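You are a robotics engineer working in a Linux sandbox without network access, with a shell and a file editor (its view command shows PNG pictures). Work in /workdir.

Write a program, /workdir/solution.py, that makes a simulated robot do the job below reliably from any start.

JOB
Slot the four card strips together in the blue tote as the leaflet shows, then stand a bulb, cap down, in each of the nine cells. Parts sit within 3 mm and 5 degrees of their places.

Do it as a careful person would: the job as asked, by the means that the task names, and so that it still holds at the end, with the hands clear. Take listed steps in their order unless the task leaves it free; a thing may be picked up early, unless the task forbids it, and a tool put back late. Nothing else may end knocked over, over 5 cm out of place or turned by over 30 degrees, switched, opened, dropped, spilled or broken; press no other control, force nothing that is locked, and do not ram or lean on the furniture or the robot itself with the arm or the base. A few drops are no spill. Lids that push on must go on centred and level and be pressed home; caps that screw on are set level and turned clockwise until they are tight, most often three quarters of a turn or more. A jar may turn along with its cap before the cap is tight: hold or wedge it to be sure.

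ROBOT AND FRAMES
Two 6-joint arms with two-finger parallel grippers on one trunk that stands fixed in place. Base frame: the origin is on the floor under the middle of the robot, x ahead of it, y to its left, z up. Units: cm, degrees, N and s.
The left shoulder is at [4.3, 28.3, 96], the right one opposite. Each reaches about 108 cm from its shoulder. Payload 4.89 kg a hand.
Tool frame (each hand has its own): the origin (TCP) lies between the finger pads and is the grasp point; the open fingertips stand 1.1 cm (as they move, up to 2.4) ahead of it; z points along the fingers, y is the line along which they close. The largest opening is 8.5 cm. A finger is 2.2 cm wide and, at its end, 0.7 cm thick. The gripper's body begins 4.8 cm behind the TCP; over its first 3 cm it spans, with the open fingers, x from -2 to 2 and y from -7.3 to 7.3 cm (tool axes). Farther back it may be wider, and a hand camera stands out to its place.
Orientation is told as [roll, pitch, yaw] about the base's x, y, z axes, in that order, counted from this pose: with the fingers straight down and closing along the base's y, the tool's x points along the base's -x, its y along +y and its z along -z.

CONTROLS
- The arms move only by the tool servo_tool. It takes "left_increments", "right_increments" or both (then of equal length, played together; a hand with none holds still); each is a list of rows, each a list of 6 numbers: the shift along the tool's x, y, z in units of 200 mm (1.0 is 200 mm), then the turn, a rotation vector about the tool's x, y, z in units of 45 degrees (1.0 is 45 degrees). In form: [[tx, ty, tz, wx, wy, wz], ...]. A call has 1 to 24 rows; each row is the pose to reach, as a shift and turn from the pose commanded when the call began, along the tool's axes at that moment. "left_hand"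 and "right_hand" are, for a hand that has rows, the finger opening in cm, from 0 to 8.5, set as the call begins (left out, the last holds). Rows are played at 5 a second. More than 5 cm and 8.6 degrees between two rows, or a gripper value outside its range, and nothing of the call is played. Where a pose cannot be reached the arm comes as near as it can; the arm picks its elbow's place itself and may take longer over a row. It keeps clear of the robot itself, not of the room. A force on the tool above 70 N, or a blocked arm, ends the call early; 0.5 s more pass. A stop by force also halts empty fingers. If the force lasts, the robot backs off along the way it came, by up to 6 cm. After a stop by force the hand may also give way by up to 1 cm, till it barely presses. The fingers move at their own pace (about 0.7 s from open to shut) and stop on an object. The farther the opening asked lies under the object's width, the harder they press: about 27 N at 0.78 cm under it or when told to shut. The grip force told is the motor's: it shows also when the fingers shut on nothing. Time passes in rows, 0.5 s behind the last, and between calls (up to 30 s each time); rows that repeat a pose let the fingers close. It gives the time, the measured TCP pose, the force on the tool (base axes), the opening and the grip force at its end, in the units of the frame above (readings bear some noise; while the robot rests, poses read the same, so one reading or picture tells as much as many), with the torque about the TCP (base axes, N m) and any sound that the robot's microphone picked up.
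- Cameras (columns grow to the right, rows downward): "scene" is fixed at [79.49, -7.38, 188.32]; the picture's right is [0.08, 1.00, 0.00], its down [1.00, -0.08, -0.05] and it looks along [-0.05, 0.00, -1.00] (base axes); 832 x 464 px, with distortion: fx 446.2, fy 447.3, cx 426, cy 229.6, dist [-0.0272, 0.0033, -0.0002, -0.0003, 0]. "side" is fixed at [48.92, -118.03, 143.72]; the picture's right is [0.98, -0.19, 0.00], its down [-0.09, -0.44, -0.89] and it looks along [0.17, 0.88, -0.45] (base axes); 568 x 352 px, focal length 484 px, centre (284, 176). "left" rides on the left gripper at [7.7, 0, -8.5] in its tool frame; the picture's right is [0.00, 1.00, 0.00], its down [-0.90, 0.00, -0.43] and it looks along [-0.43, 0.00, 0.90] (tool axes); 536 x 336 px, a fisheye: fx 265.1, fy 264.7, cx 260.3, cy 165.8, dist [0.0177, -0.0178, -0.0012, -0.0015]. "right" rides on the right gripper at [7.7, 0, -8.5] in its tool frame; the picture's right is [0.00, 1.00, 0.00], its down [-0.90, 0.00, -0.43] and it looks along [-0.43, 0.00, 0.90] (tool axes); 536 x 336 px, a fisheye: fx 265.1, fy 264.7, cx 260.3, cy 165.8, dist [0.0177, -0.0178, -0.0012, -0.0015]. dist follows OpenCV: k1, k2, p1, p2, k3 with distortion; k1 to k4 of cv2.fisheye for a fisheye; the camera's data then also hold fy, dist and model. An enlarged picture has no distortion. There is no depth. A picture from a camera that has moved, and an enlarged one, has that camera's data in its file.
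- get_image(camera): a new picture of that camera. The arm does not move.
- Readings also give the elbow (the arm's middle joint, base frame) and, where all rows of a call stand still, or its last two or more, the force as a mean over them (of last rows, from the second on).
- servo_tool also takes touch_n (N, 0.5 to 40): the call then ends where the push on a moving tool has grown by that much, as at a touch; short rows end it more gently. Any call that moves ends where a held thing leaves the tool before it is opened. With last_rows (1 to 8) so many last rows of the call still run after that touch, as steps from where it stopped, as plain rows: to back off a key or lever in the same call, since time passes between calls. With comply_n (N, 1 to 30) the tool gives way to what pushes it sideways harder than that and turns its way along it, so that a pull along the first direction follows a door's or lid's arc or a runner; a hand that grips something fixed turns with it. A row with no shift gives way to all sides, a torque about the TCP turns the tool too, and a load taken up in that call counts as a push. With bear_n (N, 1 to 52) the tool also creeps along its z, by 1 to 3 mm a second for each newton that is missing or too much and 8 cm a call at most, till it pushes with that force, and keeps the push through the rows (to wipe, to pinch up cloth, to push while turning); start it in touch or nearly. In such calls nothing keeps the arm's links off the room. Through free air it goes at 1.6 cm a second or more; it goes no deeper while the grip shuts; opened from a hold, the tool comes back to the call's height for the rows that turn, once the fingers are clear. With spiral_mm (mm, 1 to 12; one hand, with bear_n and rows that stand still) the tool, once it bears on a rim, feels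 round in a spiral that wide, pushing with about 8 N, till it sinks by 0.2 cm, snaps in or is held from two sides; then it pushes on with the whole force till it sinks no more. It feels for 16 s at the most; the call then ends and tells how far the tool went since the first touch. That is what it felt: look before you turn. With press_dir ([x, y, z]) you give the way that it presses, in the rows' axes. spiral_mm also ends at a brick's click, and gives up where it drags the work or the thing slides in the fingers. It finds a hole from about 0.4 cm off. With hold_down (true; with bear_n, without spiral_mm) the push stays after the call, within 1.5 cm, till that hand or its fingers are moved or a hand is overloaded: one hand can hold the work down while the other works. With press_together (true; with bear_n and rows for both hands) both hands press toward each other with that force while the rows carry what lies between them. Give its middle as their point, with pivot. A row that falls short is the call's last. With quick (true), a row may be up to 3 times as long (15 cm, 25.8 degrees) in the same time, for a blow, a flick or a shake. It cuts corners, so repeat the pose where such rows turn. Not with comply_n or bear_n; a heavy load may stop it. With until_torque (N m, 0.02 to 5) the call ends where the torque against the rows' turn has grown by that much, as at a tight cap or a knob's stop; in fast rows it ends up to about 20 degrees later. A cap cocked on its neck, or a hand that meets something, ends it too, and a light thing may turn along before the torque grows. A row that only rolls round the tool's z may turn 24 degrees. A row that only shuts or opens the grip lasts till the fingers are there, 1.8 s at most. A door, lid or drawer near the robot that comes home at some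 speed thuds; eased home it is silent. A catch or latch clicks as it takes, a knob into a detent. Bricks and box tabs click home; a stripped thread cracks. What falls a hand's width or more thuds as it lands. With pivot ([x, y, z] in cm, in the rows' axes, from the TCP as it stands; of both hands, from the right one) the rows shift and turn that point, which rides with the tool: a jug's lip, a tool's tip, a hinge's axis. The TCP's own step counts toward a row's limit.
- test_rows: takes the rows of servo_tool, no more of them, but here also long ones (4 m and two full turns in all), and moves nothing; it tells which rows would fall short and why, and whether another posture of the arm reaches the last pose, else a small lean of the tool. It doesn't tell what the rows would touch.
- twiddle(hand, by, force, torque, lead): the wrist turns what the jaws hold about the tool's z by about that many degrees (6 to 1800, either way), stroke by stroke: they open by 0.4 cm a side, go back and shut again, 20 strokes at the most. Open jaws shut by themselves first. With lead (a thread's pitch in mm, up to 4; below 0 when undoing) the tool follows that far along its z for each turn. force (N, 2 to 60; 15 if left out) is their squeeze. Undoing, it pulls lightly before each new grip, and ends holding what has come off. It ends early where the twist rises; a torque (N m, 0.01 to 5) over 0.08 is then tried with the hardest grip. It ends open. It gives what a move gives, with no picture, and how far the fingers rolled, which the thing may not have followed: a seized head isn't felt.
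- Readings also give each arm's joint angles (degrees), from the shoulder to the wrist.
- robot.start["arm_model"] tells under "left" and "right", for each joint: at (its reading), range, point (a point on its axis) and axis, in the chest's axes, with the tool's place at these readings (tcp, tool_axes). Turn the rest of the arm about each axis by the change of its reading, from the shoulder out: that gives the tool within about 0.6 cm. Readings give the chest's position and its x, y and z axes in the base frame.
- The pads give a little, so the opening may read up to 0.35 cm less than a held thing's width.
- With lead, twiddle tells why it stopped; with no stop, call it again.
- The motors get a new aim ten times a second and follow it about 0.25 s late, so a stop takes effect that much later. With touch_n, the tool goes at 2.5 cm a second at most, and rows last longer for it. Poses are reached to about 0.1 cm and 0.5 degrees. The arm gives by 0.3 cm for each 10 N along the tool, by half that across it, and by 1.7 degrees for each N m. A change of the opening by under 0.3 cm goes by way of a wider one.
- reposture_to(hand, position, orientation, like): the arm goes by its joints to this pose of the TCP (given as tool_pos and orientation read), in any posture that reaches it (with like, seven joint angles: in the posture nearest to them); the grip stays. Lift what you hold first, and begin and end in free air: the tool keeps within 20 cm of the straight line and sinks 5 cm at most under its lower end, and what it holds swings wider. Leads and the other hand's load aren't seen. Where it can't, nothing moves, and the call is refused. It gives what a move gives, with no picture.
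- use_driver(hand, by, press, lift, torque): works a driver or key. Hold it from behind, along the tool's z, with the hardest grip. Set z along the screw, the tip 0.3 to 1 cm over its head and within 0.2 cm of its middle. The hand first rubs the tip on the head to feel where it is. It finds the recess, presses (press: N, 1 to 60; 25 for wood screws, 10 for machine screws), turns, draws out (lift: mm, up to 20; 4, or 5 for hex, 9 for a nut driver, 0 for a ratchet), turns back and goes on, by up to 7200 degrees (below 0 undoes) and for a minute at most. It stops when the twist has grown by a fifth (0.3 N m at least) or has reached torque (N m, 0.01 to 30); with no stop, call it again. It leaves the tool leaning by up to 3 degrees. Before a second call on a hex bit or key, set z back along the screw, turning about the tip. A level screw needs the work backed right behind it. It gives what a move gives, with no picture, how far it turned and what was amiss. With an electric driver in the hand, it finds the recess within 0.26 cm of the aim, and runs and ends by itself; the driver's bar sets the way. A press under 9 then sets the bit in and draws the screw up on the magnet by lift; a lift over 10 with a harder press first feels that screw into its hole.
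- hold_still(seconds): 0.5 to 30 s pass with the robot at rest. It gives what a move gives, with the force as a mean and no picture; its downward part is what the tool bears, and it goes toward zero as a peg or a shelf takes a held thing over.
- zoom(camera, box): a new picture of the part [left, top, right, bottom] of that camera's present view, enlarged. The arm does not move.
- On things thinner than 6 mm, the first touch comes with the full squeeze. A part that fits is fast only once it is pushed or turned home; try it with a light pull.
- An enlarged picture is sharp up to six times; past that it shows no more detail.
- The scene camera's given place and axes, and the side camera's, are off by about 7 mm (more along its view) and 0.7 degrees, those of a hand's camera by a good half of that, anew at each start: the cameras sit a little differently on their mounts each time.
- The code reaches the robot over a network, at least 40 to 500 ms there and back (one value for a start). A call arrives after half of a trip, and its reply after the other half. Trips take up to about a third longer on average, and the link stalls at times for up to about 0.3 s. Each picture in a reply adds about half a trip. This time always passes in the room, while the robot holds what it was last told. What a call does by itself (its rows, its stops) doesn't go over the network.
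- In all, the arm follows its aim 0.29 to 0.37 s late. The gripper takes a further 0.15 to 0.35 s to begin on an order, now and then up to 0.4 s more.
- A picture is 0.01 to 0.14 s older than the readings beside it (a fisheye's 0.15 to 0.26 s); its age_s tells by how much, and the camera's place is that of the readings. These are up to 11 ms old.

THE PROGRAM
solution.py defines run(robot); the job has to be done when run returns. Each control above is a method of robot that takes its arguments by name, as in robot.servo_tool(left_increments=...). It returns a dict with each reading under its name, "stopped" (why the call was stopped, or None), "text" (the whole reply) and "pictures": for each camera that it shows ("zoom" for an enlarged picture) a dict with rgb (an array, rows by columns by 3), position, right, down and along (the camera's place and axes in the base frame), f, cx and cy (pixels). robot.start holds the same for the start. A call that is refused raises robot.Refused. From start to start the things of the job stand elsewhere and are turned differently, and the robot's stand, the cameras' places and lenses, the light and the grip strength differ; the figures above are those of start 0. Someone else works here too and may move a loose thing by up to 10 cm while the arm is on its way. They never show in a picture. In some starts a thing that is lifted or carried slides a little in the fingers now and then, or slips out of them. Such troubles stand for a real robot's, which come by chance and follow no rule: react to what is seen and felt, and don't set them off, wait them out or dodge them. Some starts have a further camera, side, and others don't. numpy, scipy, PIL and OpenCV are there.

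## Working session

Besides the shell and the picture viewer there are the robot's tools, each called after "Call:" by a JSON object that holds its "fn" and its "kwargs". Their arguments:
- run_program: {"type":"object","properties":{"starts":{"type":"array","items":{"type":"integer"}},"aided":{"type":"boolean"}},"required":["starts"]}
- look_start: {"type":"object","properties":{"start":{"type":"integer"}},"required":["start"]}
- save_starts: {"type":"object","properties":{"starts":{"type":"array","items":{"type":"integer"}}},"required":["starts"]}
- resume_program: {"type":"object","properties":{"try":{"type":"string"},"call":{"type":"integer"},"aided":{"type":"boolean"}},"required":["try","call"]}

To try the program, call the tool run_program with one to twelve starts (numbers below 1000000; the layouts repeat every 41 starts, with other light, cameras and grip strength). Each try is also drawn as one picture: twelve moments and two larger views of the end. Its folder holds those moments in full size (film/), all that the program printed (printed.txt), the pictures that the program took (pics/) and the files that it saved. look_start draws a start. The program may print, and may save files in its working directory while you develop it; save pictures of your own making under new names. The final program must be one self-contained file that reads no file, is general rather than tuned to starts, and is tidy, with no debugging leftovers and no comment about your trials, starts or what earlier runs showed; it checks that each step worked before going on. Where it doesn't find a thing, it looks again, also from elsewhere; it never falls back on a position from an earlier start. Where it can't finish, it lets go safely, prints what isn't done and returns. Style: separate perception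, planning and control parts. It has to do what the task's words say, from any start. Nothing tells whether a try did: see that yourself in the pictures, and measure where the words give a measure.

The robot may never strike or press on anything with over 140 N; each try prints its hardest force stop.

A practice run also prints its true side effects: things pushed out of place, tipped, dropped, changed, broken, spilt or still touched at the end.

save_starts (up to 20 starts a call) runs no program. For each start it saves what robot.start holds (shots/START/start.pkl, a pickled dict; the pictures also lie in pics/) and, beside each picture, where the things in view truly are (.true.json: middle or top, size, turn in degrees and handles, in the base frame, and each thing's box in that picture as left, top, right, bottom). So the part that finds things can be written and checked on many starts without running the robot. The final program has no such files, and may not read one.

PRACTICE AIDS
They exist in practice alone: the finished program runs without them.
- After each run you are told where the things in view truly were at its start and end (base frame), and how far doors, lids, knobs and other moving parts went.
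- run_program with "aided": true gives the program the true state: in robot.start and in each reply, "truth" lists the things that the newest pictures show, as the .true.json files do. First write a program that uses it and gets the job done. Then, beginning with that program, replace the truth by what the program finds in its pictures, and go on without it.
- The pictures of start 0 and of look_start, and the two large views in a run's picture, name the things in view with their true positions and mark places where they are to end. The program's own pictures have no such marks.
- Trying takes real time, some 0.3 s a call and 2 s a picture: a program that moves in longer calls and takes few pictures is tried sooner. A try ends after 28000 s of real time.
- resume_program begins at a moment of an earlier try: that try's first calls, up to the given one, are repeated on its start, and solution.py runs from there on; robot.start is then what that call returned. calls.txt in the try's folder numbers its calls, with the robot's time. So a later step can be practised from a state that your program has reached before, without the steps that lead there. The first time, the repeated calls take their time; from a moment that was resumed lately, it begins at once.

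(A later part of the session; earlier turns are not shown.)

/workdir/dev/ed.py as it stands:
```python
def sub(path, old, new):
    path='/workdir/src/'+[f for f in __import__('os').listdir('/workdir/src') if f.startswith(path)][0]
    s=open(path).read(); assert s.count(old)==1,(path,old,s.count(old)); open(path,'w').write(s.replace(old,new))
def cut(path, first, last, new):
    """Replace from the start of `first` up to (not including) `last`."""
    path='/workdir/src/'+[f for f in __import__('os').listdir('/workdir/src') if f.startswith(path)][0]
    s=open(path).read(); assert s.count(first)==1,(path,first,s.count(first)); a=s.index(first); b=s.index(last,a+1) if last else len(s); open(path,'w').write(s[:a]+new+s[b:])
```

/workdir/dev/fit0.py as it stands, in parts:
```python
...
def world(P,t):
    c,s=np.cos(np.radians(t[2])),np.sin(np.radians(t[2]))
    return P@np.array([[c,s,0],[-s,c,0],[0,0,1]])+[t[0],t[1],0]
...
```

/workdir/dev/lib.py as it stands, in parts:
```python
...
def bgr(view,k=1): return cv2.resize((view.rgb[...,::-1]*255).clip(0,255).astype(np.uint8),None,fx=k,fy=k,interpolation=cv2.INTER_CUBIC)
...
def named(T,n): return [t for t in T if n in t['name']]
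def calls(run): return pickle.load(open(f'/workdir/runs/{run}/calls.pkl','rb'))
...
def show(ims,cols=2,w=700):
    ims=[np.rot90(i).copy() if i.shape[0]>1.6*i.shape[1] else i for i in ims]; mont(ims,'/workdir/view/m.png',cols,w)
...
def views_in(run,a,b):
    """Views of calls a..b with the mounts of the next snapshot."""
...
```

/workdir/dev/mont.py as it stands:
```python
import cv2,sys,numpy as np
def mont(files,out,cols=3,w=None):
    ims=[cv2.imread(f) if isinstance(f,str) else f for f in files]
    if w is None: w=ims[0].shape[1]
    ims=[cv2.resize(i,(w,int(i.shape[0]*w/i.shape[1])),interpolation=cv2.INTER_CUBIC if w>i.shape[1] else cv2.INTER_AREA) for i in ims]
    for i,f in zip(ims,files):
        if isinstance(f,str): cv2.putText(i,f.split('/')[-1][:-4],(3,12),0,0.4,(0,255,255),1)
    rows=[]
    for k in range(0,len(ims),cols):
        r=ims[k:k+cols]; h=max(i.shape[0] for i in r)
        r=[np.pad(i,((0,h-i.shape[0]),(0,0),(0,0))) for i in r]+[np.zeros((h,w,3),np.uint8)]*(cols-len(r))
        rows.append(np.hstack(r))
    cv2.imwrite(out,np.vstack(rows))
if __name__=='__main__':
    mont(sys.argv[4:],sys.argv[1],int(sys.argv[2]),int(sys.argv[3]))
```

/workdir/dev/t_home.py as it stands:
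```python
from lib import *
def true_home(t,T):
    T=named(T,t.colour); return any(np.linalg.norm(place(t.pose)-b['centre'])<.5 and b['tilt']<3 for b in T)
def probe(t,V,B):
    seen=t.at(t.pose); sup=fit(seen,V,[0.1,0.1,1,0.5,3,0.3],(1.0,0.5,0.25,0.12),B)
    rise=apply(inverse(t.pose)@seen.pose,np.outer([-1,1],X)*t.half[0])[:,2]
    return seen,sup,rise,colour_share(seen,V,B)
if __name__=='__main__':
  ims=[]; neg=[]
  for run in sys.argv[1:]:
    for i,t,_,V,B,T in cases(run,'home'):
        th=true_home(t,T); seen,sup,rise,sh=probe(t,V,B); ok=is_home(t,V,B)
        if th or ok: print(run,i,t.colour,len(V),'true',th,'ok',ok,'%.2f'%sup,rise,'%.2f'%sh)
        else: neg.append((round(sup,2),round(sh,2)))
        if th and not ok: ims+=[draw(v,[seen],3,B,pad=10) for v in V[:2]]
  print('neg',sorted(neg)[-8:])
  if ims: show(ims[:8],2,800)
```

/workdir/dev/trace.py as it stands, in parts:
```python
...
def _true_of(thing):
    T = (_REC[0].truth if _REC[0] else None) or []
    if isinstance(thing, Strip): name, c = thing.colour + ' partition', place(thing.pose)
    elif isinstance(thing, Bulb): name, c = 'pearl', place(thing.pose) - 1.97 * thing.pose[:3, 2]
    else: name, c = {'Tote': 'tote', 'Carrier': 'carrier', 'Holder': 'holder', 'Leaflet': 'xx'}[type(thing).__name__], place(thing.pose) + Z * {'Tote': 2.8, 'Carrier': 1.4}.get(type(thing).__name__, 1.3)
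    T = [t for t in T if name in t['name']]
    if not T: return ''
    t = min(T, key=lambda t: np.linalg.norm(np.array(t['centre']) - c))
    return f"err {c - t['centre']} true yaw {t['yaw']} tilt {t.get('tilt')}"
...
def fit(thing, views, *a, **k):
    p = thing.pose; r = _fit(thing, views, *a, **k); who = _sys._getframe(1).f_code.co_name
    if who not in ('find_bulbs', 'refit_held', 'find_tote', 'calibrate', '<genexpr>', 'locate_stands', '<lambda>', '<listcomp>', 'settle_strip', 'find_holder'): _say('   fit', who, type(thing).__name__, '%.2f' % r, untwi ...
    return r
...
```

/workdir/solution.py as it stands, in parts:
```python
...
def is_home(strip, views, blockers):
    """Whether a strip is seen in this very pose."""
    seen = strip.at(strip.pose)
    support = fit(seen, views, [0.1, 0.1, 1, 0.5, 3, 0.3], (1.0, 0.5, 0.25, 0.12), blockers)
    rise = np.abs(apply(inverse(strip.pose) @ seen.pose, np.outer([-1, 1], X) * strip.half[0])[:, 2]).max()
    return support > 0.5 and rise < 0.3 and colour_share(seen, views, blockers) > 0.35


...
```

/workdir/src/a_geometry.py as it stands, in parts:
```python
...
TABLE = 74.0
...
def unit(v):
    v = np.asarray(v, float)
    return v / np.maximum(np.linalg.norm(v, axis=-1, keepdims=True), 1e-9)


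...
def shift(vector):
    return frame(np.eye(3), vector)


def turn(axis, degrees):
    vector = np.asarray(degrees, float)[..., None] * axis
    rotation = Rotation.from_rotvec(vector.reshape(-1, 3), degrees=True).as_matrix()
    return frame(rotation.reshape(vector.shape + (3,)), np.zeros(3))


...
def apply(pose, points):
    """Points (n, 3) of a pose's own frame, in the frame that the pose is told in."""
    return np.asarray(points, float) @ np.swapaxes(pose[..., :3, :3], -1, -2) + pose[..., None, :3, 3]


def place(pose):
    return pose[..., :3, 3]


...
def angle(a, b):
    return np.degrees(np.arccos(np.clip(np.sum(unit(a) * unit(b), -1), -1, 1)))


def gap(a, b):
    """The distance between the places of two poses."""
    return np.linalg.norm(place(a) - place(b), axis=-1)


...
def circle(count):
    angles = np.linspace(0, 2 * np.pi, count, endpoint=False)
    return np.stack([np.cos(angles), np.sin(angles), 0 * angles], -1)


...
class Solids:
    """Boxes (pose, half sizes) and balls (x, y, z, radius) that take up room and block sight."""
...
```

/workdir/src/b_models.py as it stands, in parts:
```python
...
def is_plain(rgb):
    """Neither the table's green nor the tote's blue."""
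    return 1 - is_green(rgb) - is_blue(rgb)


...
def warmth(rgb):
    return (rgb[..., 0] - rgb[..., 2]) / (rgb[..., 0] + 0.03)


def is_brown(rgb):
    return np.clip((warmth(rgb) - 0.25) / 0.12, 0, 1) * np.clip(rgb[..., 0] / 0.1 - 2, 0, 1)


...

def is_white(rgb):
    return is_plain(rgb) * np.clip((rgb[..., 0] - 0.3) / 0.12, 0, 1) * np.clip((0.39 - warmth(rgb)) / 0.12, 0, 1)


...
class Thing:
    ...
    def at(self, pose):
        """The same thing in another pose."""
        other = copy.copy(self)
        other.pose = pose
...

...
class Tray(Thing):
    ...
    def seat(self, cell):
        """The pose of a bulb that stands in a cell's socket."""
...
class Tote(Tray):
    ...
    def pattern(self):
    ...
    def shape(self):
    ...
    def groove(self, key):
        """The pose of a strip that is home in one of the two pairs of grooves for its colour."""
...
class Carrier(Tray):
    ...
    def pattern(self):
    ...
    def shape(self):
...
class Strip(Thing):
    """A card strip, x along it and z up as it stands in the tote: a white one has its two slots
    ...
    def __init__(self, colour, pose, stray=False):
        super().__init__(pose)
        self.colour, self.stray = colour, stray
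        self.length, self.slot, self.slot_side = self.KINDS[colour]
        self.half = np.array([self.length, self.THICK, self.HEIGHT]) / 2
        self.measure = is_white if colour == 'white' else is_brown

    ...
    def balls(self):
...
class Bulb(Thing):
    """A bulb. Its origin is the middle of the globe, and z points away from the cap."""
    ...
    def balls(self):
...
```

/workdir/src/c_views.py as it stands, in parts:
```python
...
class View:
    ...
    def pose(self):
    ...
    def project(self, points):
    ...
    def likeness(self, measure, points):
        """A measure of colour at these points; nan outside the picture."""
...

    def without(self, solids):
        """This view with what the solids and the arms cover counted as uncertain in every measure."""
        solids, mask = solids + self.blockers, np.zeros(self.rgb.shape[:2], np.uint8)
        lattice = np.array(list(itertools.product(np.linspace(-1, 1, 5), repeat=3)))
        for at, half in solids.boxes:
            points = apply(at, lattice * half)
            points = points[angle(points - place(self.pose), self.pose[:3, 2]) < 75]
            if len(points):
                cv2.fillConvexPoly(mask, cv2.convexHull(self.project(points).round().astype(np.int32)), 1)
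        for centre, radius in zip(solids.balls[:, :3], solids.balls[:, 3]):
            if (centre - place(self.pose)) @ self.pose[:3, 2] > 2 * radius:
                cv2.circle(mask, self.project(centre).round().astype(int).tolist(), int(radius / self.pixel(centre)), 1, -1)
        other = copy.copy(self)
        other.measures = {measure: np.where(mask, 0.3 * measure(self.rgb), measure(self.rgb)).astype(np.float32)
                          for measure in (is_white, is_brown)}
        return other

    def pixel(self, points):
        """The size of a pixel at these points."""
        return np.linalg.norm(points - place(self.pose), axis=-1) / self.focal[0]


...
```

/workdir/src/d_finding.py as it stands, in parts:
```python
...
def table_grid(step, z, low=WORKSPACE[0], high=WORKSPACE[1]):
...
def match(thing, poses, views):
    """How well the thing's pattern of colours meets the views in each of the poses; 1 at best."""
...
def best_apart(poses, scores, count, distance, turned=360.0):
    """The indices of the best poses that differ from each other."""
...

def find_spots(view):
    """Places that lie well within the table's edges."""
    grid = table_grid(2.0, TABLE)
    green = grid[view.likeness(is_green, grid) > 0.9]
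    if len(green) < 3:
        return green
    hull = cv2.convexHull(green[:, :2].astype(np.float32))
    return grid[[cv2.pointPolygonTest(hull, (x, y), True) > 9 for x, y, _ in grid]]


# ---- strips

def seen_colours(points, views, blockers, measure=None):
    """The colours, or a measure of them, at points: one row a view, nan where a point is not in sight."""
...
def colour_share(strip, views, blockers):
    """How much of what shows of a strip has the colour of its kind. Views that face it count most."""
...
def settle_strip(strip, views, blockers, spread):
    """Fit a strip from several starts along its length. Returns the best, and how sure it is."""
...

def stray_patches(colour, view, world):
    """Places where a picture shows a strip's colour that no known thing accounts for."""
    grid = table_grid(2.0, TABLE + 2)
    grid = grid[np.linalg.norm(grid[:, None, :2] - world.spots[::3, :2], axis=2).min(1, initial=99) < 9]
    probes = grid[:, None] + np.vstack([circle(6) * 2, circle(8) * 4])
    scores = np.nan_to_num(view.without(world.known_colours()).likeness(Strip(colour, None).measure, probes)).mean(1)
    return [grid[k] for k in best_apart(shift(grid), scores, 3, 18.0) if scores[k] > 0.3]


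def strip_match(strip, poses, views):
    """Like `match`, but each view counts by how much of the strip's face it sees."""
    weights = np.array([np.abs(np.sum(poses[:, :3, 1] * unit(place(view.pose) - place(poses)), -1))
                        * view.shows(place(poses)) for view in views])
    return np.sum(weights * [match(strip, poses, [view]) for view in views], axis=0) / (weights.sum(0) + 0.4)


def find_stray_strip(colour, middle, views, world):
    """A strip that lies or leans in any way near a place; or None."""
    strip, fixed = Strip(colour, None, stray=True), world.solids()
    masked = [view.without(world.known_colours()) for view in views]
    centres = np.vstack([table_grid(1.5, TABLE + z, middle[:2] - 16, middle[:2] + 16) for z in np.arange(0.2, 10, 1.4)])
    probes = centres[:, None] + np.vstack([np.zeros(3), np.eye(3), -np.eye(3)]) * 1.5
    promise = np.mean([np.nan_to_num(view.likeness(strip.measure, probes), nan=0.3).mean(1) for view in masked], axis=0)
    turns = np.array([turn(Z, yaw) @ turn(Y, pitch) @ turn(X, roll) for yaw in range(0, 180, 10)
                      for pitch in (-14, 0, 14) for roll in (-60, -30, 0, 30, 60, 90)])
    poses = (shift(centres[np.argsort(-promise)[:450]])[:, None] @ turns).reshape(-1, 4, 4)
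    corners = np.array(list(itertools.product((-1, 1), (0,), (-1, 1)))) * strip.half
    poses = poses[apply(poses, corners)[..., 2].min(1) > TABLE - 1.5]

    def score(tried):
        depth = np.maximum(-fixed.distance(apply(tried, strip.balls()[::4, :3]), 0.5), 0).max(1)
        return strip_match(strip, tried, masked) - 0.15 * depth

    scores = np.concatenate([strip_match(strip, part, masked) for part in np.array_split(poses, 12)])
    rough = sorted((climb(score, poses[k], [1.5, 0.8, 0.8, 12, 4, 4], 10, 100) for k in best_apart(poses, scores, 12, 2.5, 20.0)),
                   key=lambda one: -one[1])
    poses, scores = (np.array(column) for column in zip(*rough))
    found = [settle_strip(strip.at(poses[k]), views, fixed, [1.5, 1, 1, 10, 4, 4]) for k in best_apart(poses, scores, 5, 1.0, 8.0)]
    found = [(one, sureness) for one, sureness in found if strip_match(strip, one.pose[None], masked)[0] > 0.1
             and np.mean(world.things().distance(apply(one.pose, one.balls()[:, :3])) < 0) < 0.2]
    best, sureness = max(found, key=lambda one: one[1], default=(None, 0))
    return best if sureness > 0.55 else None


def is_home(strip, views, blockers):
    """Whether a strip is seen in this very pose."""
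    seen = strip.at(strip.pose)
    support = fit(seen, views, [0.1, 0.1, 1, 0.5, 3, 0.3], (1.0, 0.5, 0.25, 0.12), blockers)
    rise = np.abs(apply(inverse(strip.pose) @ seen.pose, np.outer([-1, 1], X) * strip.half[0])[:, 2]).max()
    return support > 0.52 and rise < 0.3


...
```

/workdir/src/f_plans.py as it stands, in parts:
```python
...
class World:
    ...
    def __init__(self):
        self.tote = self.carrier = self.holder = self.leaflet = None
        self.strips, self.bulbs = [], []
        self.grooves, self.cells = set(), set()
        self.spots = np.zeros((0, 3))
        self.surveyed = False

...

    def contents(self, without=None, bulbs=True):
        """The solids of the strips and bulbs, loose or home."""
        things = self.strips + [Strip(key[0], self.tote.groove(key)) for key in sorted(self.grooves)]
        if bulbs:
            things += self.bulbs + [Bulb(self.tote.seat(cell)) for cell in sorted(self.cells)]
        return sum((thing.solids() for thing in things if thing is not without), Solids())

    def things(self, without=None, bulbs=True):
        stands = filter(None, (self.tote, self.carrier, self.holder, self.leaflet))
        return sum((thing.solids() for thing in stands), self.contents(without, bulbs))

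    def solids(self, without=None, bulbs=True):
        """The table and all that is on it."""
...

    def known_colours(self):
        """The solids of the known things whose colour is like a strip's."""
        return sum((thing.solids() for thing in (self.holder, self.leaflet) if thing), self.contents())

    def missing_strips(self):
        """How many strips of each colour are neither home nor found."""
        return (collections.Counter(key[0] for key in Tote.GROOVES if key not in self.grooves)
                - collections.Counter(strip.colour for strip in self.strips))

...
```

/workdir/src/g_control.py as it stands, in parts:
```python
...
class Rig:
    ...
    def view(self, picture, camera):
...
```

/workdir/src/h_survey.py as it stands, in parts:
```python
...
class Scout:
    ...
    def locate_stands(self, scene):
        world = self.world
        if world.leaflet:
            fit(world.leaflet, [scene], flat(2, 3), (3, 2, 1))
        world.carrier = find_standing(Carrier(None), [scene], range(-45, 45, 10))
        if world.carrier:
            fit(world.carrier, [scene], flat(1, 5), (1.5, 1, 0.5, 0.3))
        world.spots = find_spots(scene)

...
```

```bash
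cd /workdir/dev; python3 - <<'E'
from ed import *
sub('d_',"    return support > 0.5 and rise < 0.3 and colour_share(seen, views, blockers) > 0.35","    return support > 0.52 and rise < 0.3")
E
time python3 t_home.py 013_start{0,33,1,10,24,36} 011_start{1,24} | cut -c1-120
```

```text
013_start0 72 white 2 true True ok True 0.71 [0.06 0.02] 0.80
013_start0 119 white 2 true True ok True 0.81 [0.04 0.08] 0.70
013_start0 177 brown 2 true True ok True 0.75 [0.03 0.01] 0.35
013_start0 187 brown 2 true True ok True 0.82 [0.13 0.1 ] 0.42
013_start33 88 white 2 true True ok True 0.71 [-0.06 -0.11] 0.16
013_start33 97 white 2 true True ok True 0.84 [-0.15 -0.06] 0.26
013_start33 232 white 2 true True ok True 0.79 [-0.07 -0.02] 0.39
013_start1 71 white 2 true True ok True 0.74 [0.06 0.06] 0.68
013_start1 136 white 2 true True ok True 0.73 [0.11 0.07] 0.56
013_start1 193 brown 2 true True ok True 0.83 [0.01 0.03] 0.60
013_start1 239 brown 2 true True ok True 0.82 [0.01 0.02] 0.28
013_start1 249 brown 2 true True ok False 0.82 [0.39 0.32] 0.53
013_start1 269 brown 2 true True ok True 0.86 [-0.01  0.  ] 0.60
013_start10 69 white 2 true True ok True 0.78 [0.05 0.12] 0.55
013_start10 201 white 2 true True ok True 0.68 [0.   0.07] 0.37
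013_start10 253 brown 2 true True ok True 0.75 [0.12 0.09] 0.07
013_start10 263 brown 2 true True ok True 0.77 [0.03 0.05] 0.55
013_start10 324 brown 2 true True ok True 0.78 [0.11 0.1 ] 0.03
013_start10 332 brown 2 true True ok True 0.79 [-0.05 -0.08] 0.34
013_start10 352 brown 2 true True ok True 0.74 [0.03 0.21] 0.40
013_start24 42 white 2 true True ok True 0.85 [-0.23 -0.25] 0.45
013_start24 127 white 2 true True ok True 0.64 [-0.08 -0.13] 0.22
013_start24 136 white 2 true True ok True 0.74 [-0.1   0.02] 0.52
013_start36 83 white 2 true True ok True 0.81 [0.02 0.02] 0.32
013_start36 92 white 2 true True ok True 0.85 [-0.14 -0.09] 0.41
013_start36 157 white 2 true True ok True 0.83 [0.06 0.  ] 0.26
013_start36 166 white 2 true True ok True 0.67 [ 0.01 -0.08] 0.43
013_start36 221 brown 2 true True ok True 0.74 [0.   0.06] 0.65
011_start1 48 white 2 true True ok True 0.74 [0.09 0.09] 0.63
011_start1 67 white 2 true True ok True 0.87 [0.07 0.05] 0.48
011_start1 88 brown 2 true True ok True 0.76 [0.05 0.01] 0.31
011_start1 98 white 2 true True ok True 0.94 [-0.22 -0.18] 0.94
011_start1 98 white 2 true True ok True 0.82 [0.05 0.05] 0.99
011_start1 98 brown 2 true True ok True 0.81 [-0.04 -0.01] 0.65
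011_start1 128 brown 2 true True ok True 0.75 [-0.01  0.01] 0.28
011_start1 308 white 2 true True ok True 0.85 [-0.02 -0.09] 0.79
011_start1 308 white 2 true True ok True 0.82 [ 0.06 -0.03] 0.66
011_start1 308 brown 2 true True ok True 0.90 [-0.05 -0.04] 0.53
011_start1 308 brown 2 true True ok True 0.84 [-0.06 -0.04] 0.55
011_start1 325 white 2 true True ok True 0.86 [0.01 0.03] 0.57
011_start1 325 white 2 true True ok True 0.82 [0.01 0.06] 0.38
011_start1 325 brown 2 true True ok True 0.86 [0.03 0.03] 0.27
011_start1 325 brown 2 true True ok True 0.77 [ 0.01 -0.  ] 0.44
011_start1 341 white 2 true True ok True 0.85 [0.02 0.08] 0.62
011_start1 341 white 2 true True ok True 0.81 [0.05 0.08] 0.42
011_start1 341 brown 2 true True ok True 0.85 [0.01 0.03] 0.27
011_start1 341 brown 2 true True ok True 0.79 [ 0.02 -0.02] 0.42
011_start24 47 white 2 true True ok True 0.74 [ 0.02 -0.01] 0.61
011_start24 68 white 2 true True ok True 0.75 [-0.01 -0.04] 0.41
011_start24 87 brown 2 true True ok True 0.78 [-0.1  -0.09] 0.62
011_start24 107 brown 2 true True ok True 0.76 [-0.13 -0.12] 0.58
011_start24 334 white 2 true True ok True 0.84 [0.17 0.11] 0.34
011_start24 334 white 2 true True ok False 0.83 [0.34 0.32] 0.70
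011_start24 334 brown 2 true True ok True 0.76 [0.01 0.03] 0.72
011_start24 334 brown 2 true True ok True 0.78 [-0.    0.01] 0.82
011_start24 349 white 2 true True ok True 0.82 [-0.14 -0.13] 0.38
011_start24 349 white 2 true True ok True 0.84 [-0.07 -0.04] 0.72
011_start24 349 brown 2 true True ok True 0.77 [-0.01  0.01] 0.73
011_start24 349 brown 2 true True ok True 0.78 [-0.03 -0.02] 0.80
neg [(np.float64(0.29), np.float64(0.25)), (np.float64(0.31), np.float64(0.0)), (np.float64(0.31), np.float64(0.0)), (np
real	1m3.275s
user	1m2.424s
sys	0m0.684s
```

```bash
cd /workdir/dev; python3 - <<'E'
from ed import *
sub('d_',"    return support > 0.52 and rise < 0.3","    return support > 0.52 and rise < 0.45")
E
cat > t_miss.py <<'E'
from lib import *
import re
def stray_cases(run):
    out=[]
    for l in open(f'/workdir/runs/{run}/log.txt'):
        m=re.match(r'\s*(\d+)\s+[\d.]+\s+stray (\w+) \[([^\]]*)\] \[([^\]]*)\] (.*)',l)
        if m: out.append((int(m[1]),m[2],np.array(m[3].split(),float),[int(x) for x in m[4].split(',')],m[5]))
    return out
_C={}
def load_case(run,c):
    i,col,mid,idx,res=c
    V,w=views_in(run,min(idx),i); V=[v for v in V if v.i in idx]; V.sort(key=lambda v: idx.index(v.i))
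    T={}
    for v in V:
        for t in named(v.truth or [],'partition'): T[tuple(np.round(t['centre']))]=t
    w.strips=[s for s in w.strips if not s.stray]
    known=[place(s.pose) for s in w.strips]+[place(w.tote.groove(k)) for k in w.grooves]
    T=[t for t in T.values() if col in t['name'] and all(np.linalg.norm(k-t['centre'])>1 for k in known)]
    return V,w,T
if __name__=='__main__':
    ims=[]
    for run,i in (('013_start10',94),('013_start24',169),('013_start24',175)):
        c=[c for c in stray_cases(run) if c[0]==i][0]; V,w,T=load_case(run,c); print(run,i,T)
        for v in V[:3]: ims.append(bgr(v))
    show(ims,3,600)
E
python3 t_miss.py
```

```text
013_start10 94 [{'name': 'white partition strip', 'centre': [78.0, 27.7, 79.8], 'size': [23.8, 0.3, 6.6], 'yaw': -12.0, 'tilt': 13, 'foot_top_z': [73.9, 85.6]}]
013_start24 169 [{'name': 'brown partition strip', 'centre': [87.1, 32.8, 81.5], 'size': [22.0, 0.3, 6.6], 'yaw': -53.0, 'tilt': 84, 'foot_top_z': [79.4, 83.6]}]
013_start24 175 [{'name': 'brown partition strip', 'centre': [87.1, 32.8, 81.5], 'size': [22.0, 0.3, 6.6], 'yaw': -53.0, 'tilt': 84, 'foot_top_z': [79.4, 83.6]}]
```

View /workdir/view/m.png

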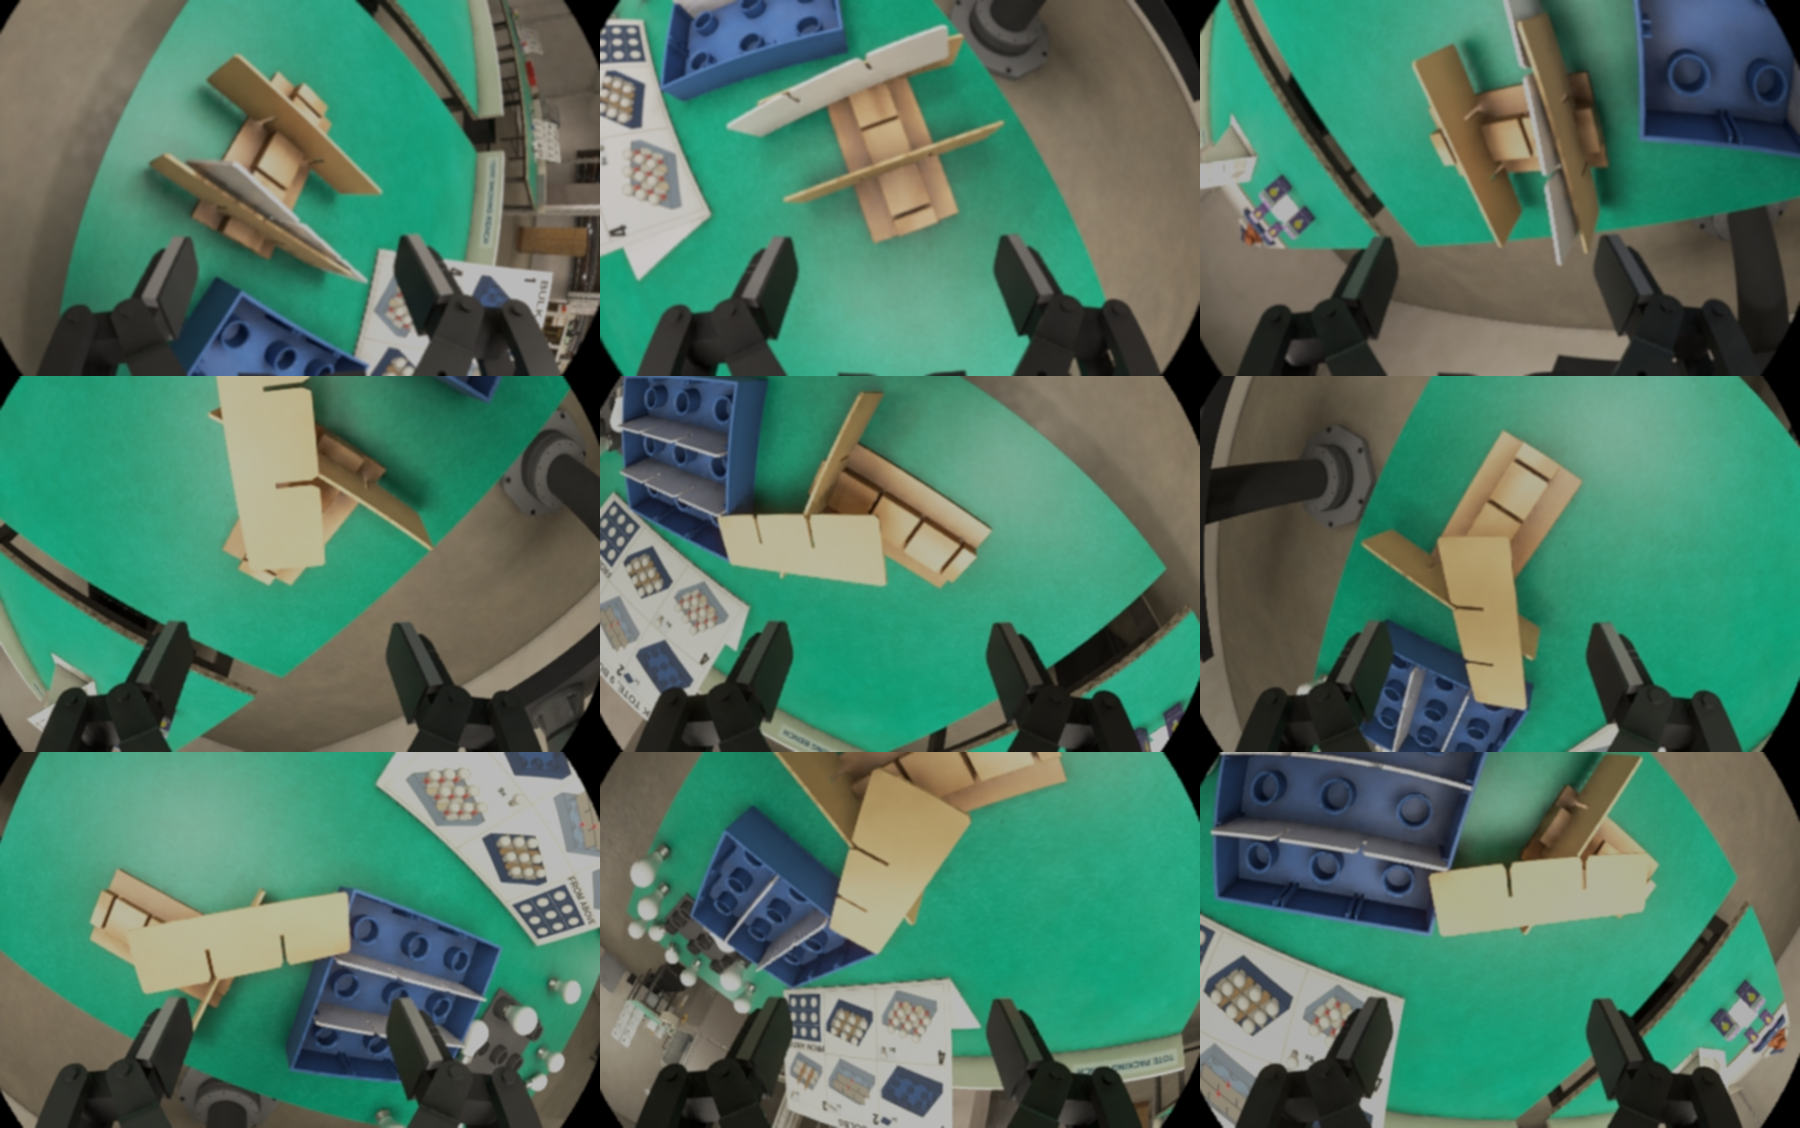

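```bash
cd /workdir/dev; cat > mk_stray.py <<'E'
"""Collect the stray searches of recorded runs with the true pose of the strip (fitted from the truth's hints)."""
from t_miss import *
def true_pose(t,V,w):
    col=t['name'].split()[0]; s=Strip(col,None); h=t['foot_top_z'][1]-t['foot_top_z'][0]; out=[]
    R=np.array([turn(Z,t['yaw']+dy)@turn(Y,p)@turn(X,r) for dy in (0,) for p in np.arange(-45,46,1.) for r in np.arange(-180,180,1.)])
    hh=2*np.abs(R[:,2,:3])@s.half; e=np.abs(angle(R[:,:3,2],Z)-t['tilt'])/1.5+np.abs(hh-h)/0.3
    P=shift(t['centre'])@R; 
    for k in best_apart(P,-e,10,1,5):
        if e[k]>3: continue
        x=s.at(P[k]); sup=fit(x,V,[.1,.1,.1,2,1,1],(.6,.3,.2,.12),w.solids()); out.append((sup,x))
    return max(out,key=lambda o:o[0]) if out else (0,None)
if __name__=='__main__':
    path='/workdir/dev/strays.pkl'; D=pickle.load(open(path,'rb')) if os.path.exists(path) else {}
    for run in sys.argv[1:]:
        log=calls(run); import lib; lib.calls=lambda r,log=log: log
        for c in stray_cases(run):
            if (run,c[0]) in D: continue
            V,w,T=load_case(run,c); T=[t for t in T if np.linalg.norm((np.array(t['centre'])-c[2])[:2])<17 and t['centre'][2]>70]
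            S=[true_pose(t,V,w) for t in T]
            D[run,c[0]]=(c,[(s,x.pose if x else None,t) for (s,x),t in zip(S,T)])
            print(run,c[0],c[1],'None' if c[4]=='None' else 'found',[(round(float(s),2),t['centre'],t['tilt']) for (s,x),t in zip(S,T)])
    pickle.dump(D,open(path,'wb'))
E
time python3 mk_stray.py 013_start{0,1,10,24,33,36} 2>&1 | grep -v "None \[\]"
```

```text
013_start0 51 white found [(0.81, [73.4, 25.5, 78.9], 37)]
013_start0 98 white found []
013_start0 151 brown None [(0.93, [76.7, 15.3, 79.2], 97)]
013_start0 157 brown None [(0.95, [76.7, 15.3, 79.2], 97)]
013_start0 202 brown None [(0.93, [76.7, 15.3, 79.2], 97)]
013_start0 209 brown found [(0.96, [76.7, 15.3, 79.2], 97)]
013_start1 117 white found [(0.87, [76.4, 10.9, 80.5], 11)]
013_start1 162 brown found [(0.91, [75.6, 22.5, 77.0], 49)]
013_start1 218 brown found [(0.95, [78.2, 26.6, 79.9], 0)]
013_start1 263 brown None [(0.68, [71.7, 7.9, 77.7], 0)]
013_start10 94 white None [(0.89, [78.0, 27.7, 79.8], 13)]
013_start10 124 white None [(0.92, [78.0, 27.7, 79.8], 13)]
013_start10 154 white found [(0.89, [78.0, 27.7, 79.8], 13)]
013_start10 181 white found [(0.84, [78.2, 27.8, 79.7], 12)]
013_start10 233 brown found [(0.79, [85.8, 5.2, 81.0], 7)]
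013_start10 296 brown found []
013_start10 346 brown None [(0.72, [78.6, 8.0, 77.7], 0)]
013_start24 74 white found [(1.0, [79.6, 27.5, 74.1], 90)]
013_start24 96 white found [(0.98, [76.9, 27.6, 74.1], 90)]
013_start24 169 brown None [(0.96, [87.1, 32.8, 81.5], 84)]
013_start24 175 brown None [(0.92, [87.1, 32.8, 81.5], 84)]
013_start24 201 brown found [(0.91, [87.1, 32.8, 81.5], 84), (0.58, [81.2, 33.4, 78.1], 0)]
013_start24 207 brown None [(0.94, [87.1, 32.8, 81.5], 84), (0.5, [81.2, 33.4, 78.1], 0)]
013_start24 237 brown found [(0.93, [87.2, 32.8, 81.5], 83), (0.57, [81.2, 33.4, 78.1], 3)]
013_start24 244 brown None [(0.94, [87.2, 32.8, 81.5], 83), (0.52, [81.2, 33.4, 78.1], 3)]
013_start24 273 brown None [(0.95, [87.6, 34.4, 81.0], 106), (0.5, [81.3, 33.3, 78.1], 4)]
013_start24 279 brown None [(0.95, [87.6, 34.4, 81.0], 106), (0.54, [81.3, 33.3, 78.1], 4)]
013_start24 299 brown None [(0.95, [87.6, 34.4, 81.0], 106), (0.53, [81.3, 33.3, 78.1], 4)]
013_start24 305 brown None [(0.93, [87.6, 34.4, 81.0], 106), (0.54, [81.3, 33.3, 78.1], 4)]
013_start24 326 brown None [(0.94, [87.6, 34.4, 81.0], 106), (0.57, [81.3, 33.3, 78.1], 4)]
013_start24 332 brown None [(0.91, [87.6, 34.4, 81.0], 106), (0.5, [81.3, 33.3, 78.1], 4)]
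013_start33 58 white found [(1.0, [83.6, 10.1, 78.9], 94)]
013_start33 111 white None [(0.75, [88.4, 3.0, 77.7], 0)]
013_start33 240 white found []
013_start36 51 white found [(0.97, [75.3, 20.3, 80.9], 107)]
013_start36 125 white found [(0.99, [68.0, 20.7, 80.7], 107)]
013_start36 247 brown found [(0.9, [72.9, 19.3, 76.8], 35)]
013_start36 268 brown found [(0.71, [75.4, 20.8, 74.1], 90)]
013_start36 282 brown found [(0.75, [75.4, 20.8, 74.1], 90)]
013_start36 297 brown found [(0.76, [75.4, 20.8, 74.1], 90)]
real	5m28.141s
user	4m18.771s
sys	0m1.342s
```

```bash
cd /workdir/dev; cat > cache_stray.py <<'E'
from t_miss import *
import lib
D=pickle.load(open('strays.pkl','rb')); os.makedirs('sc',exist_ok=True); cur=None
for (run,i),(c,S) in sorted(D.items()):
    if os.path.exists(f'sc/{run}_{i}.pkl'): continue
    if cur!=run: log=pickle.load(open(f'/workdir/runs/{run}/calls.pkl','rb')); lib.calls=lambda r: log; cur=run
    V,w,T=load_case(run,c)
    for v in V: v.rgb=v.rgb.astype(np.float16); v.measures={}
    pickle.dump((c,S,V,w),open(f'sc/{run}_{i}.pkl','wb'))
E
time python3 cache_stray.py; cat > t_sc.py <<'E'
from lib import *
import __main__,lib
for k in ('View','World','Solids','Strip','Tote','Carrier','Holder','Leaflet','Bulb'): setattr(__main__,k,getattr(lib,k))
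def sc(name):
    c,S,V,w=pickle.load(open(f'/workdir/dev/sc/{name}.pkl','rb'))
    for v in V: v.rgb=v.rgb.astype(np.float32)
    return c,[(s,Strip(c[1],p)) for s,p,t in S if p is not None],V,w
NAMES=sorted(os.path.basename(f)[:-4] for f in glob.glob('/workdir/dev/sc/*.pkl'))
E
python3 - <<'E'
from t_sc import *
for n in NAMES:
    c,S,V,w=sc(n)
    for sup,s in S[:1]:
        pts=apply(s.pose,s.pattern()[0][0]); C=seen_colours(pts,V,w.solids())
        row=[]
        for v,cc in zip(V,C):
            f=abs(unit(place(v.pose)-place(s.pose))@s.pose[:3,1])
            if f>.3 and (~np.isnan(cc[:,0])).sum()>6: m=np.nanmedian(cc,0); row.append('%s %.2f/%.2f/%.2f'%(v.cam[0],m[0],warmth(m),(m[1]-m[2])/(m[0]+.03)))
        print(n[9:],c[1],' '.join(row))
E
```

```text
0_151 brown l 0.88/0.23/0.16 l 0.78/0.20/0.15 l 0.82/0.20/0.14 s 0.82/0.31/0.23
0_157 brown l 0.82/0.16/0.15 l 0.91/0.20/0.15 l 0.93/0.18/0.15 s 0.82/0.32/0.23
0_202 brown l 0.82/0.20/0.14 l 0.84/0.19/0.14 l 0.81/0.18/0.14 s 0.82/0.31/0.23
0_209 brown l 0.97/0.32/0.22 l 0.83/0.18/0.15 l 0.82/0.37/0.25 s 0.81/0.31/0.23
0_51 white l 0.74/0.06/0.03 l 0.90/0.03/0.02 l 0.79/0.00/0.00 s 0.78/0.05/0.05
10_124 white l 0.77/0.09/0.07 l 0.47/0.12/0.05 s 0.55/0.09/0.10
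10_154 white l 0.67/0.08/0.07 l 0.50/0.18/0.12 l 0.58/0.16/0.11 s 0.55/0.10/0.12
10_181 white l 0.69/0.10/0.08 l 0.56/0.17/0.12 s 0.54/0.16/0.15
10_233 brown l 0.52/0.42/0.23 l 0.51/0.39/0.21
10_346 brown l 0.33/0.24/0.10
10_94 white l 0.69/0.11/0.08 l 0.46/0.16/0.10 l 0.72/0.09/0.08 s 0.55/0.08/0.11
1_117 white l 0.60/0.03/0.01
1_162 brown l 0.76/0.30/0.23 l 0.76/0.41/0.27 l 0.75/0.29/0.22 l 0.80/0.32/0.24 s 0.89/0.40/0.27
1_218 brown l 0.61/0.45/0.30 l 0.53/0.47/0.30 l 0.55/0.47/0.32
1_263 brown l 0.26/0.23/0.08 l 0.30/0.27/0.15
24_169 brown l 0.74/0.21/0.18 l 0.73/0.18/0.15 l 0.70/0.37/0.26 l 0.74/0.27/0.21 s 0.83/0.30/0.21
24_175 brown l 0.73/0.21/0.18 l 0.73/0.22/0.18 l 0.69/0.15/0.15 s 0.83/0.30/0.21
24_201 brown l 0.74/0.17/0.15 l 0.72/0.14/0.14 l 0.71/0.14/0.14 l 0.71/0.38/0.26 s 0.83/0.30/0.21
24_207 brown l 0.69/0.16/0.16 l 0.74/0.17/0.15 l 0.72/0.27/0.21 s 0.83/0.30/0.21
24_237 brown l 0.70/0.12/0.12 l 0.77/0.18/0.15 l 0.76/0.20/0.16 l 0.69/0.30/0.25 s 0.83/0.30/0.21
24_244 brown l 0.76/0.35/0.25 l 0.72/0.16/0.16 l 0.75/0.18/0.15 s 0.83/0.30/0.21
24_273 brown l 0.76/0.17/0.14 l 0.70/0.19/0.19 l 0.73/0.15/0.14 l 0.72/0.32/0.24 s 0.83/0.29/0.21
24_279 brown l 0.69/0.12/0.12 l 0.74/0.31/0.24 l 0.74/0.13/0.13 s 0.83/0.29/0.21
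24_299 brown l 0.75/0.17/0.14 l 0.72/0.16/0.16 l 0.72/0.15/0.15 l 0.70/0.26/0.25 s 0.83/0.29/0.21
24_305 brown l 0.74/0.30/0.23 l 0.77/0.21/0.16 l 0.71/0.11/0.11 s 0.83/0.29/0.21
24_326 brown l 0.74/0.16/0.15 l 0.70/0.13/0.13 l 0.80/0.18/0.14 l 0.76/0.18/0.14 s 0.83/0.29/0.21
24_332 brown l 0.74/0.18/0.15 l 0.71/0.12/0.12 s 0.83/0.29/0.21
24_74 white l 0.69/-0.00/-0.00 l 0.77/-0.00/-0.00 l 0.73/0.00/0.00 s 0.83/0.01/0.02
24_96 white l 0.71/0.00/-0.00 l 0.75/0.01/0.02 l 0.75/0.00/0.00 s 0.83/0.01/0.02
33_111 white l 0.30/-0.31/-0.20 l 0.36/-0.29/-0.18 s 0.31/-0.27/-0.18
33_58 white l 0.80/-0.00/-0.00 l 0.80/-0.00/0.00 l 0.71/0.00/0.00 s 0.82/-0.03/-0.01
36_125 white l 0.77/0.02/0.01 l 0.85/-0.00/-0.00 l 0.87/0.01/0.01 l 0.81/0.01/0.01 s 0.98/0.06/0.02
36_247 brown l 0.65/0.45/0.28 l 0.78/0.36/0.25 l 0.73/0.43/0.28 l 0.78/0.31/0.23 s 0.88/0.43/0.27
36_268 brown l 0.74/0.41/0.26 l 0.77/0.30/0.21 l 0.76/0.26/0.19 l 0.81/0.36/0.24 s 0.90/0.39/0.24
36_282 brown l 0.70/0.41/0.26 l 0.83/0.29/0.20 l 0.73/0.39/0.25 l 0.75/0.28/0.20 s 0.91/0.39/0.24
36_297 brown l 0.72/0.41/0.26 l 0.78/0.28/0.20 l 0.74/0.31/0.21 l 0.75/0.31/0.22 s 0.90/0.38/0.24
36_51 white l 0.79/0.02/0.01 l 0.81/0.01/0.01 s 0.97/0.06/0.02
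real	0m14.423s
user	0m11.211s
sys	0m1.536s
```

```bash
cd /workdir/dev; python3 - <<'E'
from ed import *
sub('b_','''def is_white(rgb):''','''def is_glaring_brown(rgb):
    """Brown, or the pale yellow of brown card that mirrors the light."""
    yellowness = (rgb[..., 1] - rgb[..., 2]) / (rgb[..., 0] + 0.03)
    glare = is_plain(rgb) * np.clip((rgb[..., 0] - 0.55) / 0.1, 0, 1) * np.clip((yellowness - 0.07) / 0.04, 0, 1)
    return np.maximum(is_brown(rgb), glare)


def is_white(rgb):''')
sub('b_',"self.measure = is_white if colour == 'white' else is_brown","self.measure = is_white if colour == 'white' else is_glaring_brown if stray else is_brown")
sub('c_',"for measure in (is_white, is_brown)}","for measure in (is_white, is_glaring_brown)}")
sub('d_',"likeness(Strip(colour, None).measure, probes)","likeness(Strip(colour, None, stray=True).measure, probes)")
E
cat > t_find.py <<'E'
from t_sc import *
from multiprocessing import Pool
def one(n):
    c,S,V,w=sc(n); t=time.process_time(); r=find_stray_strip(c[1],c[2],V,w)
    e=[round(float(max(gap(r.pose,s.pose),0.1*(90-abs(90-angle(r.pose[:3,1],s.pose[:3,1]))))),2) for _,s in S] if r else None
    ok=(r is None and not S) or (r is not None and S and min(e)<0.6)
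    return f"{'ok ' if ok else 'BAD'} {n[9:]} {c[1]} {len(S)} {e} {time.process_time()-t:.0f}s"
if __name__=='__main__':
    N=[n for n in NAMES if not sys.argv[1:] or n.split('start')[1] in sys.argv[1:] or n in sys.argv[1:]]
    R=Pool(2).map(one,N,1); print('\n'.join(r for r in R if sys.argv[1:] or r[:3]=='BAD')); print(sum(r[:2]=='ok' for r in R),'of',len(R))
E
OMP_NUM_THREADS=1 python3 t_find.py 0_151 0_157 10_94 10_124 24_169 24_175 24_273 24_279
```

```text
ok  0_151 brown 1 [0.03] 12s
ok  0_157 brown 1 [0.02] 13s
BAD 10_124 white 1 None 18s
BAD 10_94 white 1 None 18s
ok  24_169 brown 1 [0.01] 16s
ok  24_175 brown 1 [0.01] 14s
ok  24_273 brown 2 [0.03, 7.11] 16s
ok  24_279 brown 2 [0.02, 7.13] 14s
6 of 8
```

```bash
cd /workdir/dev; python3 - <<'E'
from t_sc import *
import lib
ims=[]
for n in ('013_start10_94','013_start10_124'):
    c,S,V,w=sc(n); s=S[0][1]; s=Strip(s.colour,s.pose,True); masked=[v.without(w.known_colours()) for v in V]
    print('true',strip_match(s,s.pose[None],masked),strip_match(s,s.pose[None],V),[round(float(match(s,s.pose[None],[v])[0]),2) for v in masked], settle_strip(s,V,w.solids(),[1.5,1,1,10,4,4])[1])
    f=lib.settle_strip
    def g(st,*a):
        r=f(st,*a); print('  cand',place(st.pose),'%.2f'%strip_match(s,st.pose[None],masked)[0],'->',place(r[0].pose),'%.2f'%r[1],'%.2f'%strip_match(s,r[0].pose[None],masked)[0]); return r
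    lib.settle_strip=g; lib.find_stray_strip(c[1],c[2],V,w); lib.settle_strip=f
    ims+=[np.repeat((v.measures[is_white]*255).astype(np.uint8)[...,None],3,2) for v in masked[:4]]
show(ims,4,450)
E
```

```text
true [0.28] [0.52] [0.32, 0.45, 0.0, 0.38, 0.41] 0.8901515151515151
  cand [58.43 46.08 83.48] 0.33 -> [57.53 46.25 82.78] 0.11 0.23
  cand [59.66 49.07 84.44] 0.33 -> [59.57 48.47 84.05] 0.09 0.24
  cand [63.44 46.89 82.86] 0.32 -> [63.68 46.17 82.74] 0.15 0.24
  cand [60.47 45.22 78.89] 0.31 -> [59.85 46.21 77.3 ] 0.39 0.24
  cand [60.25 45.49 78.41] 0.29 -> [59.85 46.2  77.3 ] 0.39 0.24
true [0.31] [0.5] [0.25, 0.47, 0.31, -0.06, 0.42] 0.9257950530035336
  cand [61.3  37.7  79.35] 0.29 -> [59.82 38.27 77.18] 0.38 0.19
  cand [61.19 51.53 79.  ] 0.28 -> [59.87 55.07 77.42] 0.49 0.24
  cand [59.77 41.89 77.41] 0.28 -> [59.8  42.86 77.15] 0.41 0.18
  cand [62.78 33.89 83.73] 0.28 -> [63.11 33.86 84.13] 0.14 0.24
  cand [59.99 41.35 78.45] 0.27 -> [59.87 42.87 77.39] 0.48 0.19
```

View /workdir/view/m.png

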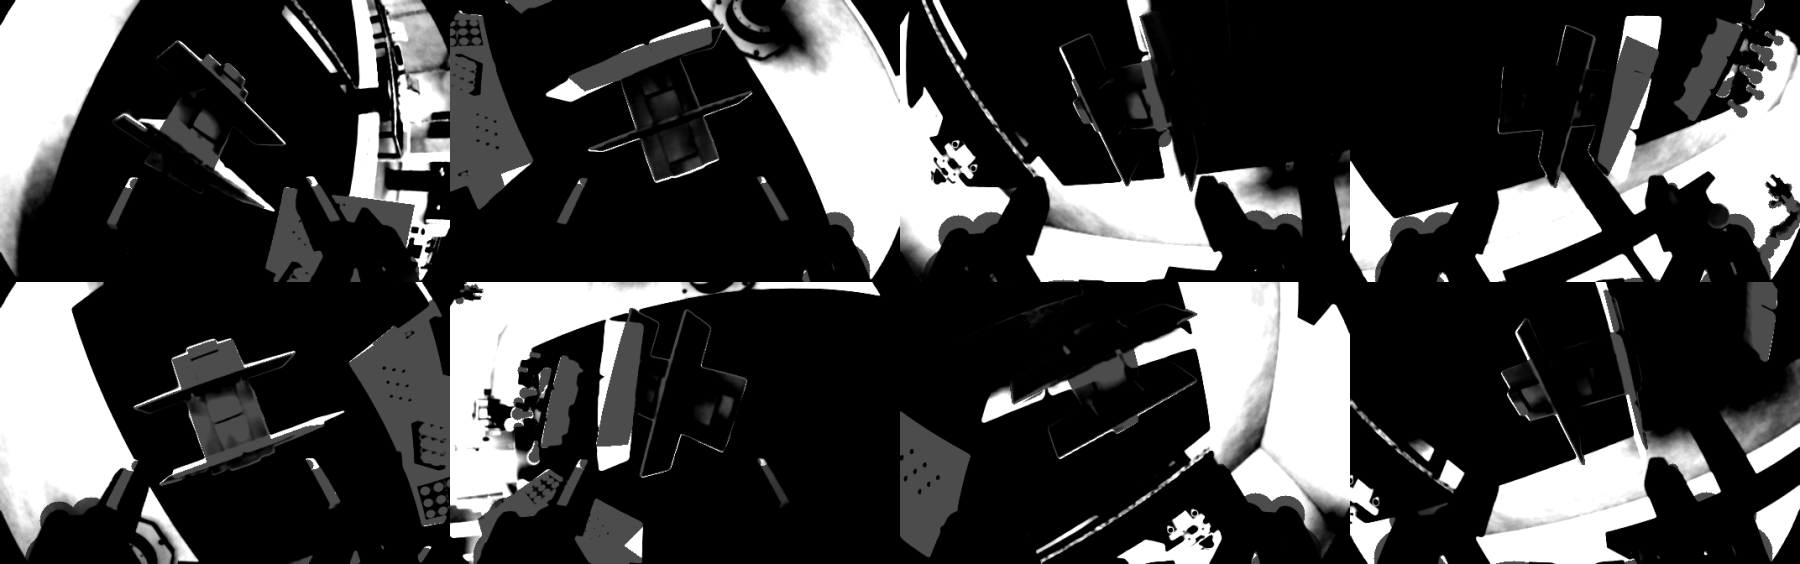

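```bash
cd /workdir/dev; python3 - <<'E'
from ed import *
cut('c_','    def without(self, solids):','    def pixel(self','''    def silhouette(self, points):
        """The convex figure that these points make in the picture."""
        mask = np.zeros(self.rgb.shape[:2], np.uint8)
        points = points[angle(points - place(self.pose), self.pose[:3, 2]) < 75]
        if len(points):
            cv2.fillConvexPoly(mask, cv2.convexHull(self.project(points).round().astype(np.int32)), 1)
        return mask

    def muted(self, measure, solids, table):
        """This view with a measure weakened beyond the table, and where the solids or the arms are."""
        solids, mask = solids + self.blockers, 1 - self.silhouette(table)
        lattice = np.array(list(itertools.product(np.linspace(-1, 1, 5), repeat=3)))
        for at, half in solids.boxes:
            mask |= self.silhouette(apply(at, lattice * half))
        for centre, radius in zip(solids.balls[:, :3], solids.balls[:, 3]):
            if (centre - place(self.pose)) @ self.pose[:3, 2] > 2 * radius:
                pixel = self.project(centre).round().astype(int).tolist()
                cv2.circle(mask, pixel, int(radius / self.pixel(centre)), 1, -1)
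        other = copy.copy(self)
        other.measures = {measure: (measure(self.rgb) * (1 - 0.7 * mask)).astype(np.float32)}
        return other

''')
cut('d_','def find_spots(view):','# ---- strips','''def find_table(view):
    """Places all over the table's top, and those among them that lie well within its edges."""
    grid = table_grid(2.0, TABLE)
    green = grid[view.likeness(is_green, grid) > 0.9]
    if len(green) < 3:
        return green, green
    hull = cv2.convexHull(green[:, :2].astype(np.float32))
    depths = np.array([cv2.pointPolygonTest(hull, (x, y), True) for x, y, _ in grid])
    return grid[depths >= 0], grid[depths > 9]


''')
cut('d_','def stray_patches(','def strip_match(','''def stray_patches(colour, view, world):
    """Places where a picture shows a strip's colour that no known thing accounts for."""
    measure, grid = Strip(colour, None, stray=True).measure, world.table + 2 * Z
    probes = grid[:, None] + np.vstack([circle(6) * 2, circle(8) * 4])
    scores = np.nan_to_num(view.muted(measure, world.lookalikes(colour), world.table).likeness(measure, probes)).mean(1)
    return [grid[k] for k in best_apart(shift(grid), scores, 3, 18.0) if scores[k] > 0.3]


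''')
sub('d_',"masked = [view.without(world.known_colours()) for view in views]","masked = [view.muted(strip.measure, world.lookalikes(colour), world.table) for view in views]")
cut('f_','    def known_colours(self):','    def missing_strips','''    def lookalikes(self, colour):
        """The solids of the known things that may look like a strip of this colour."""
        things = [strip for strip in self.all_strips() if strip.colour == colour] + [self.holder, self.leaflet]
        return sum((thing.solids() for thing in things + self.all_bulbs() if thing), Solids())

''')
cut('f_','    def contents(self','    def things(self','''    def all_strips(self):
        return self.strips + [Strip(key[0], self.tote.groove(key)) for key in sorted(self.grooves)]

    def all_bulbs(self):
        return self.bulbs + [Bulb(self.tote.seat(cell)) for cell in sorted(self.cells)]

    def contents(self, without=None, bulbs=True):
        """The solids of the strips and bulbs, loose or home."""
        things = self.all_strips() + (self.all_bulbs() if bulbs else [])
        return sum((thing.solids() for thing in things if thing is not without), Solids())

''')
sub('f_',"self.spots = np.zeros((0, 3))","self.table = self.spots = np.zeros((0, 3))")
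sub('h_',"world.spots = find_spots(scene)","world.table, world.spots = find_table(scene)")
E
cat >> lib.py <<'E'
def table_from(spots):
    g=table_grid(2.0,TABLE); return g[np.linalg.norm(g[:,None,:2]-spots[:,:2],axis=2).min(1,initial=99)<10.1]
_world_of=world_of
def world_of(st):
    w=_world_of(st); w.table=table_from(w.spots); return w
E
sed -i 's/^    return c,\[(s,Strip/    w.table=table_from(w.spots)\n&/' t_sc.py
time OMP_NUM_THREADS=1 python3 t_find.py
```

```text
Still running in the background as job /tmp/bash_jobs.1000/4ad88ab81da1 (pid 5044).
```

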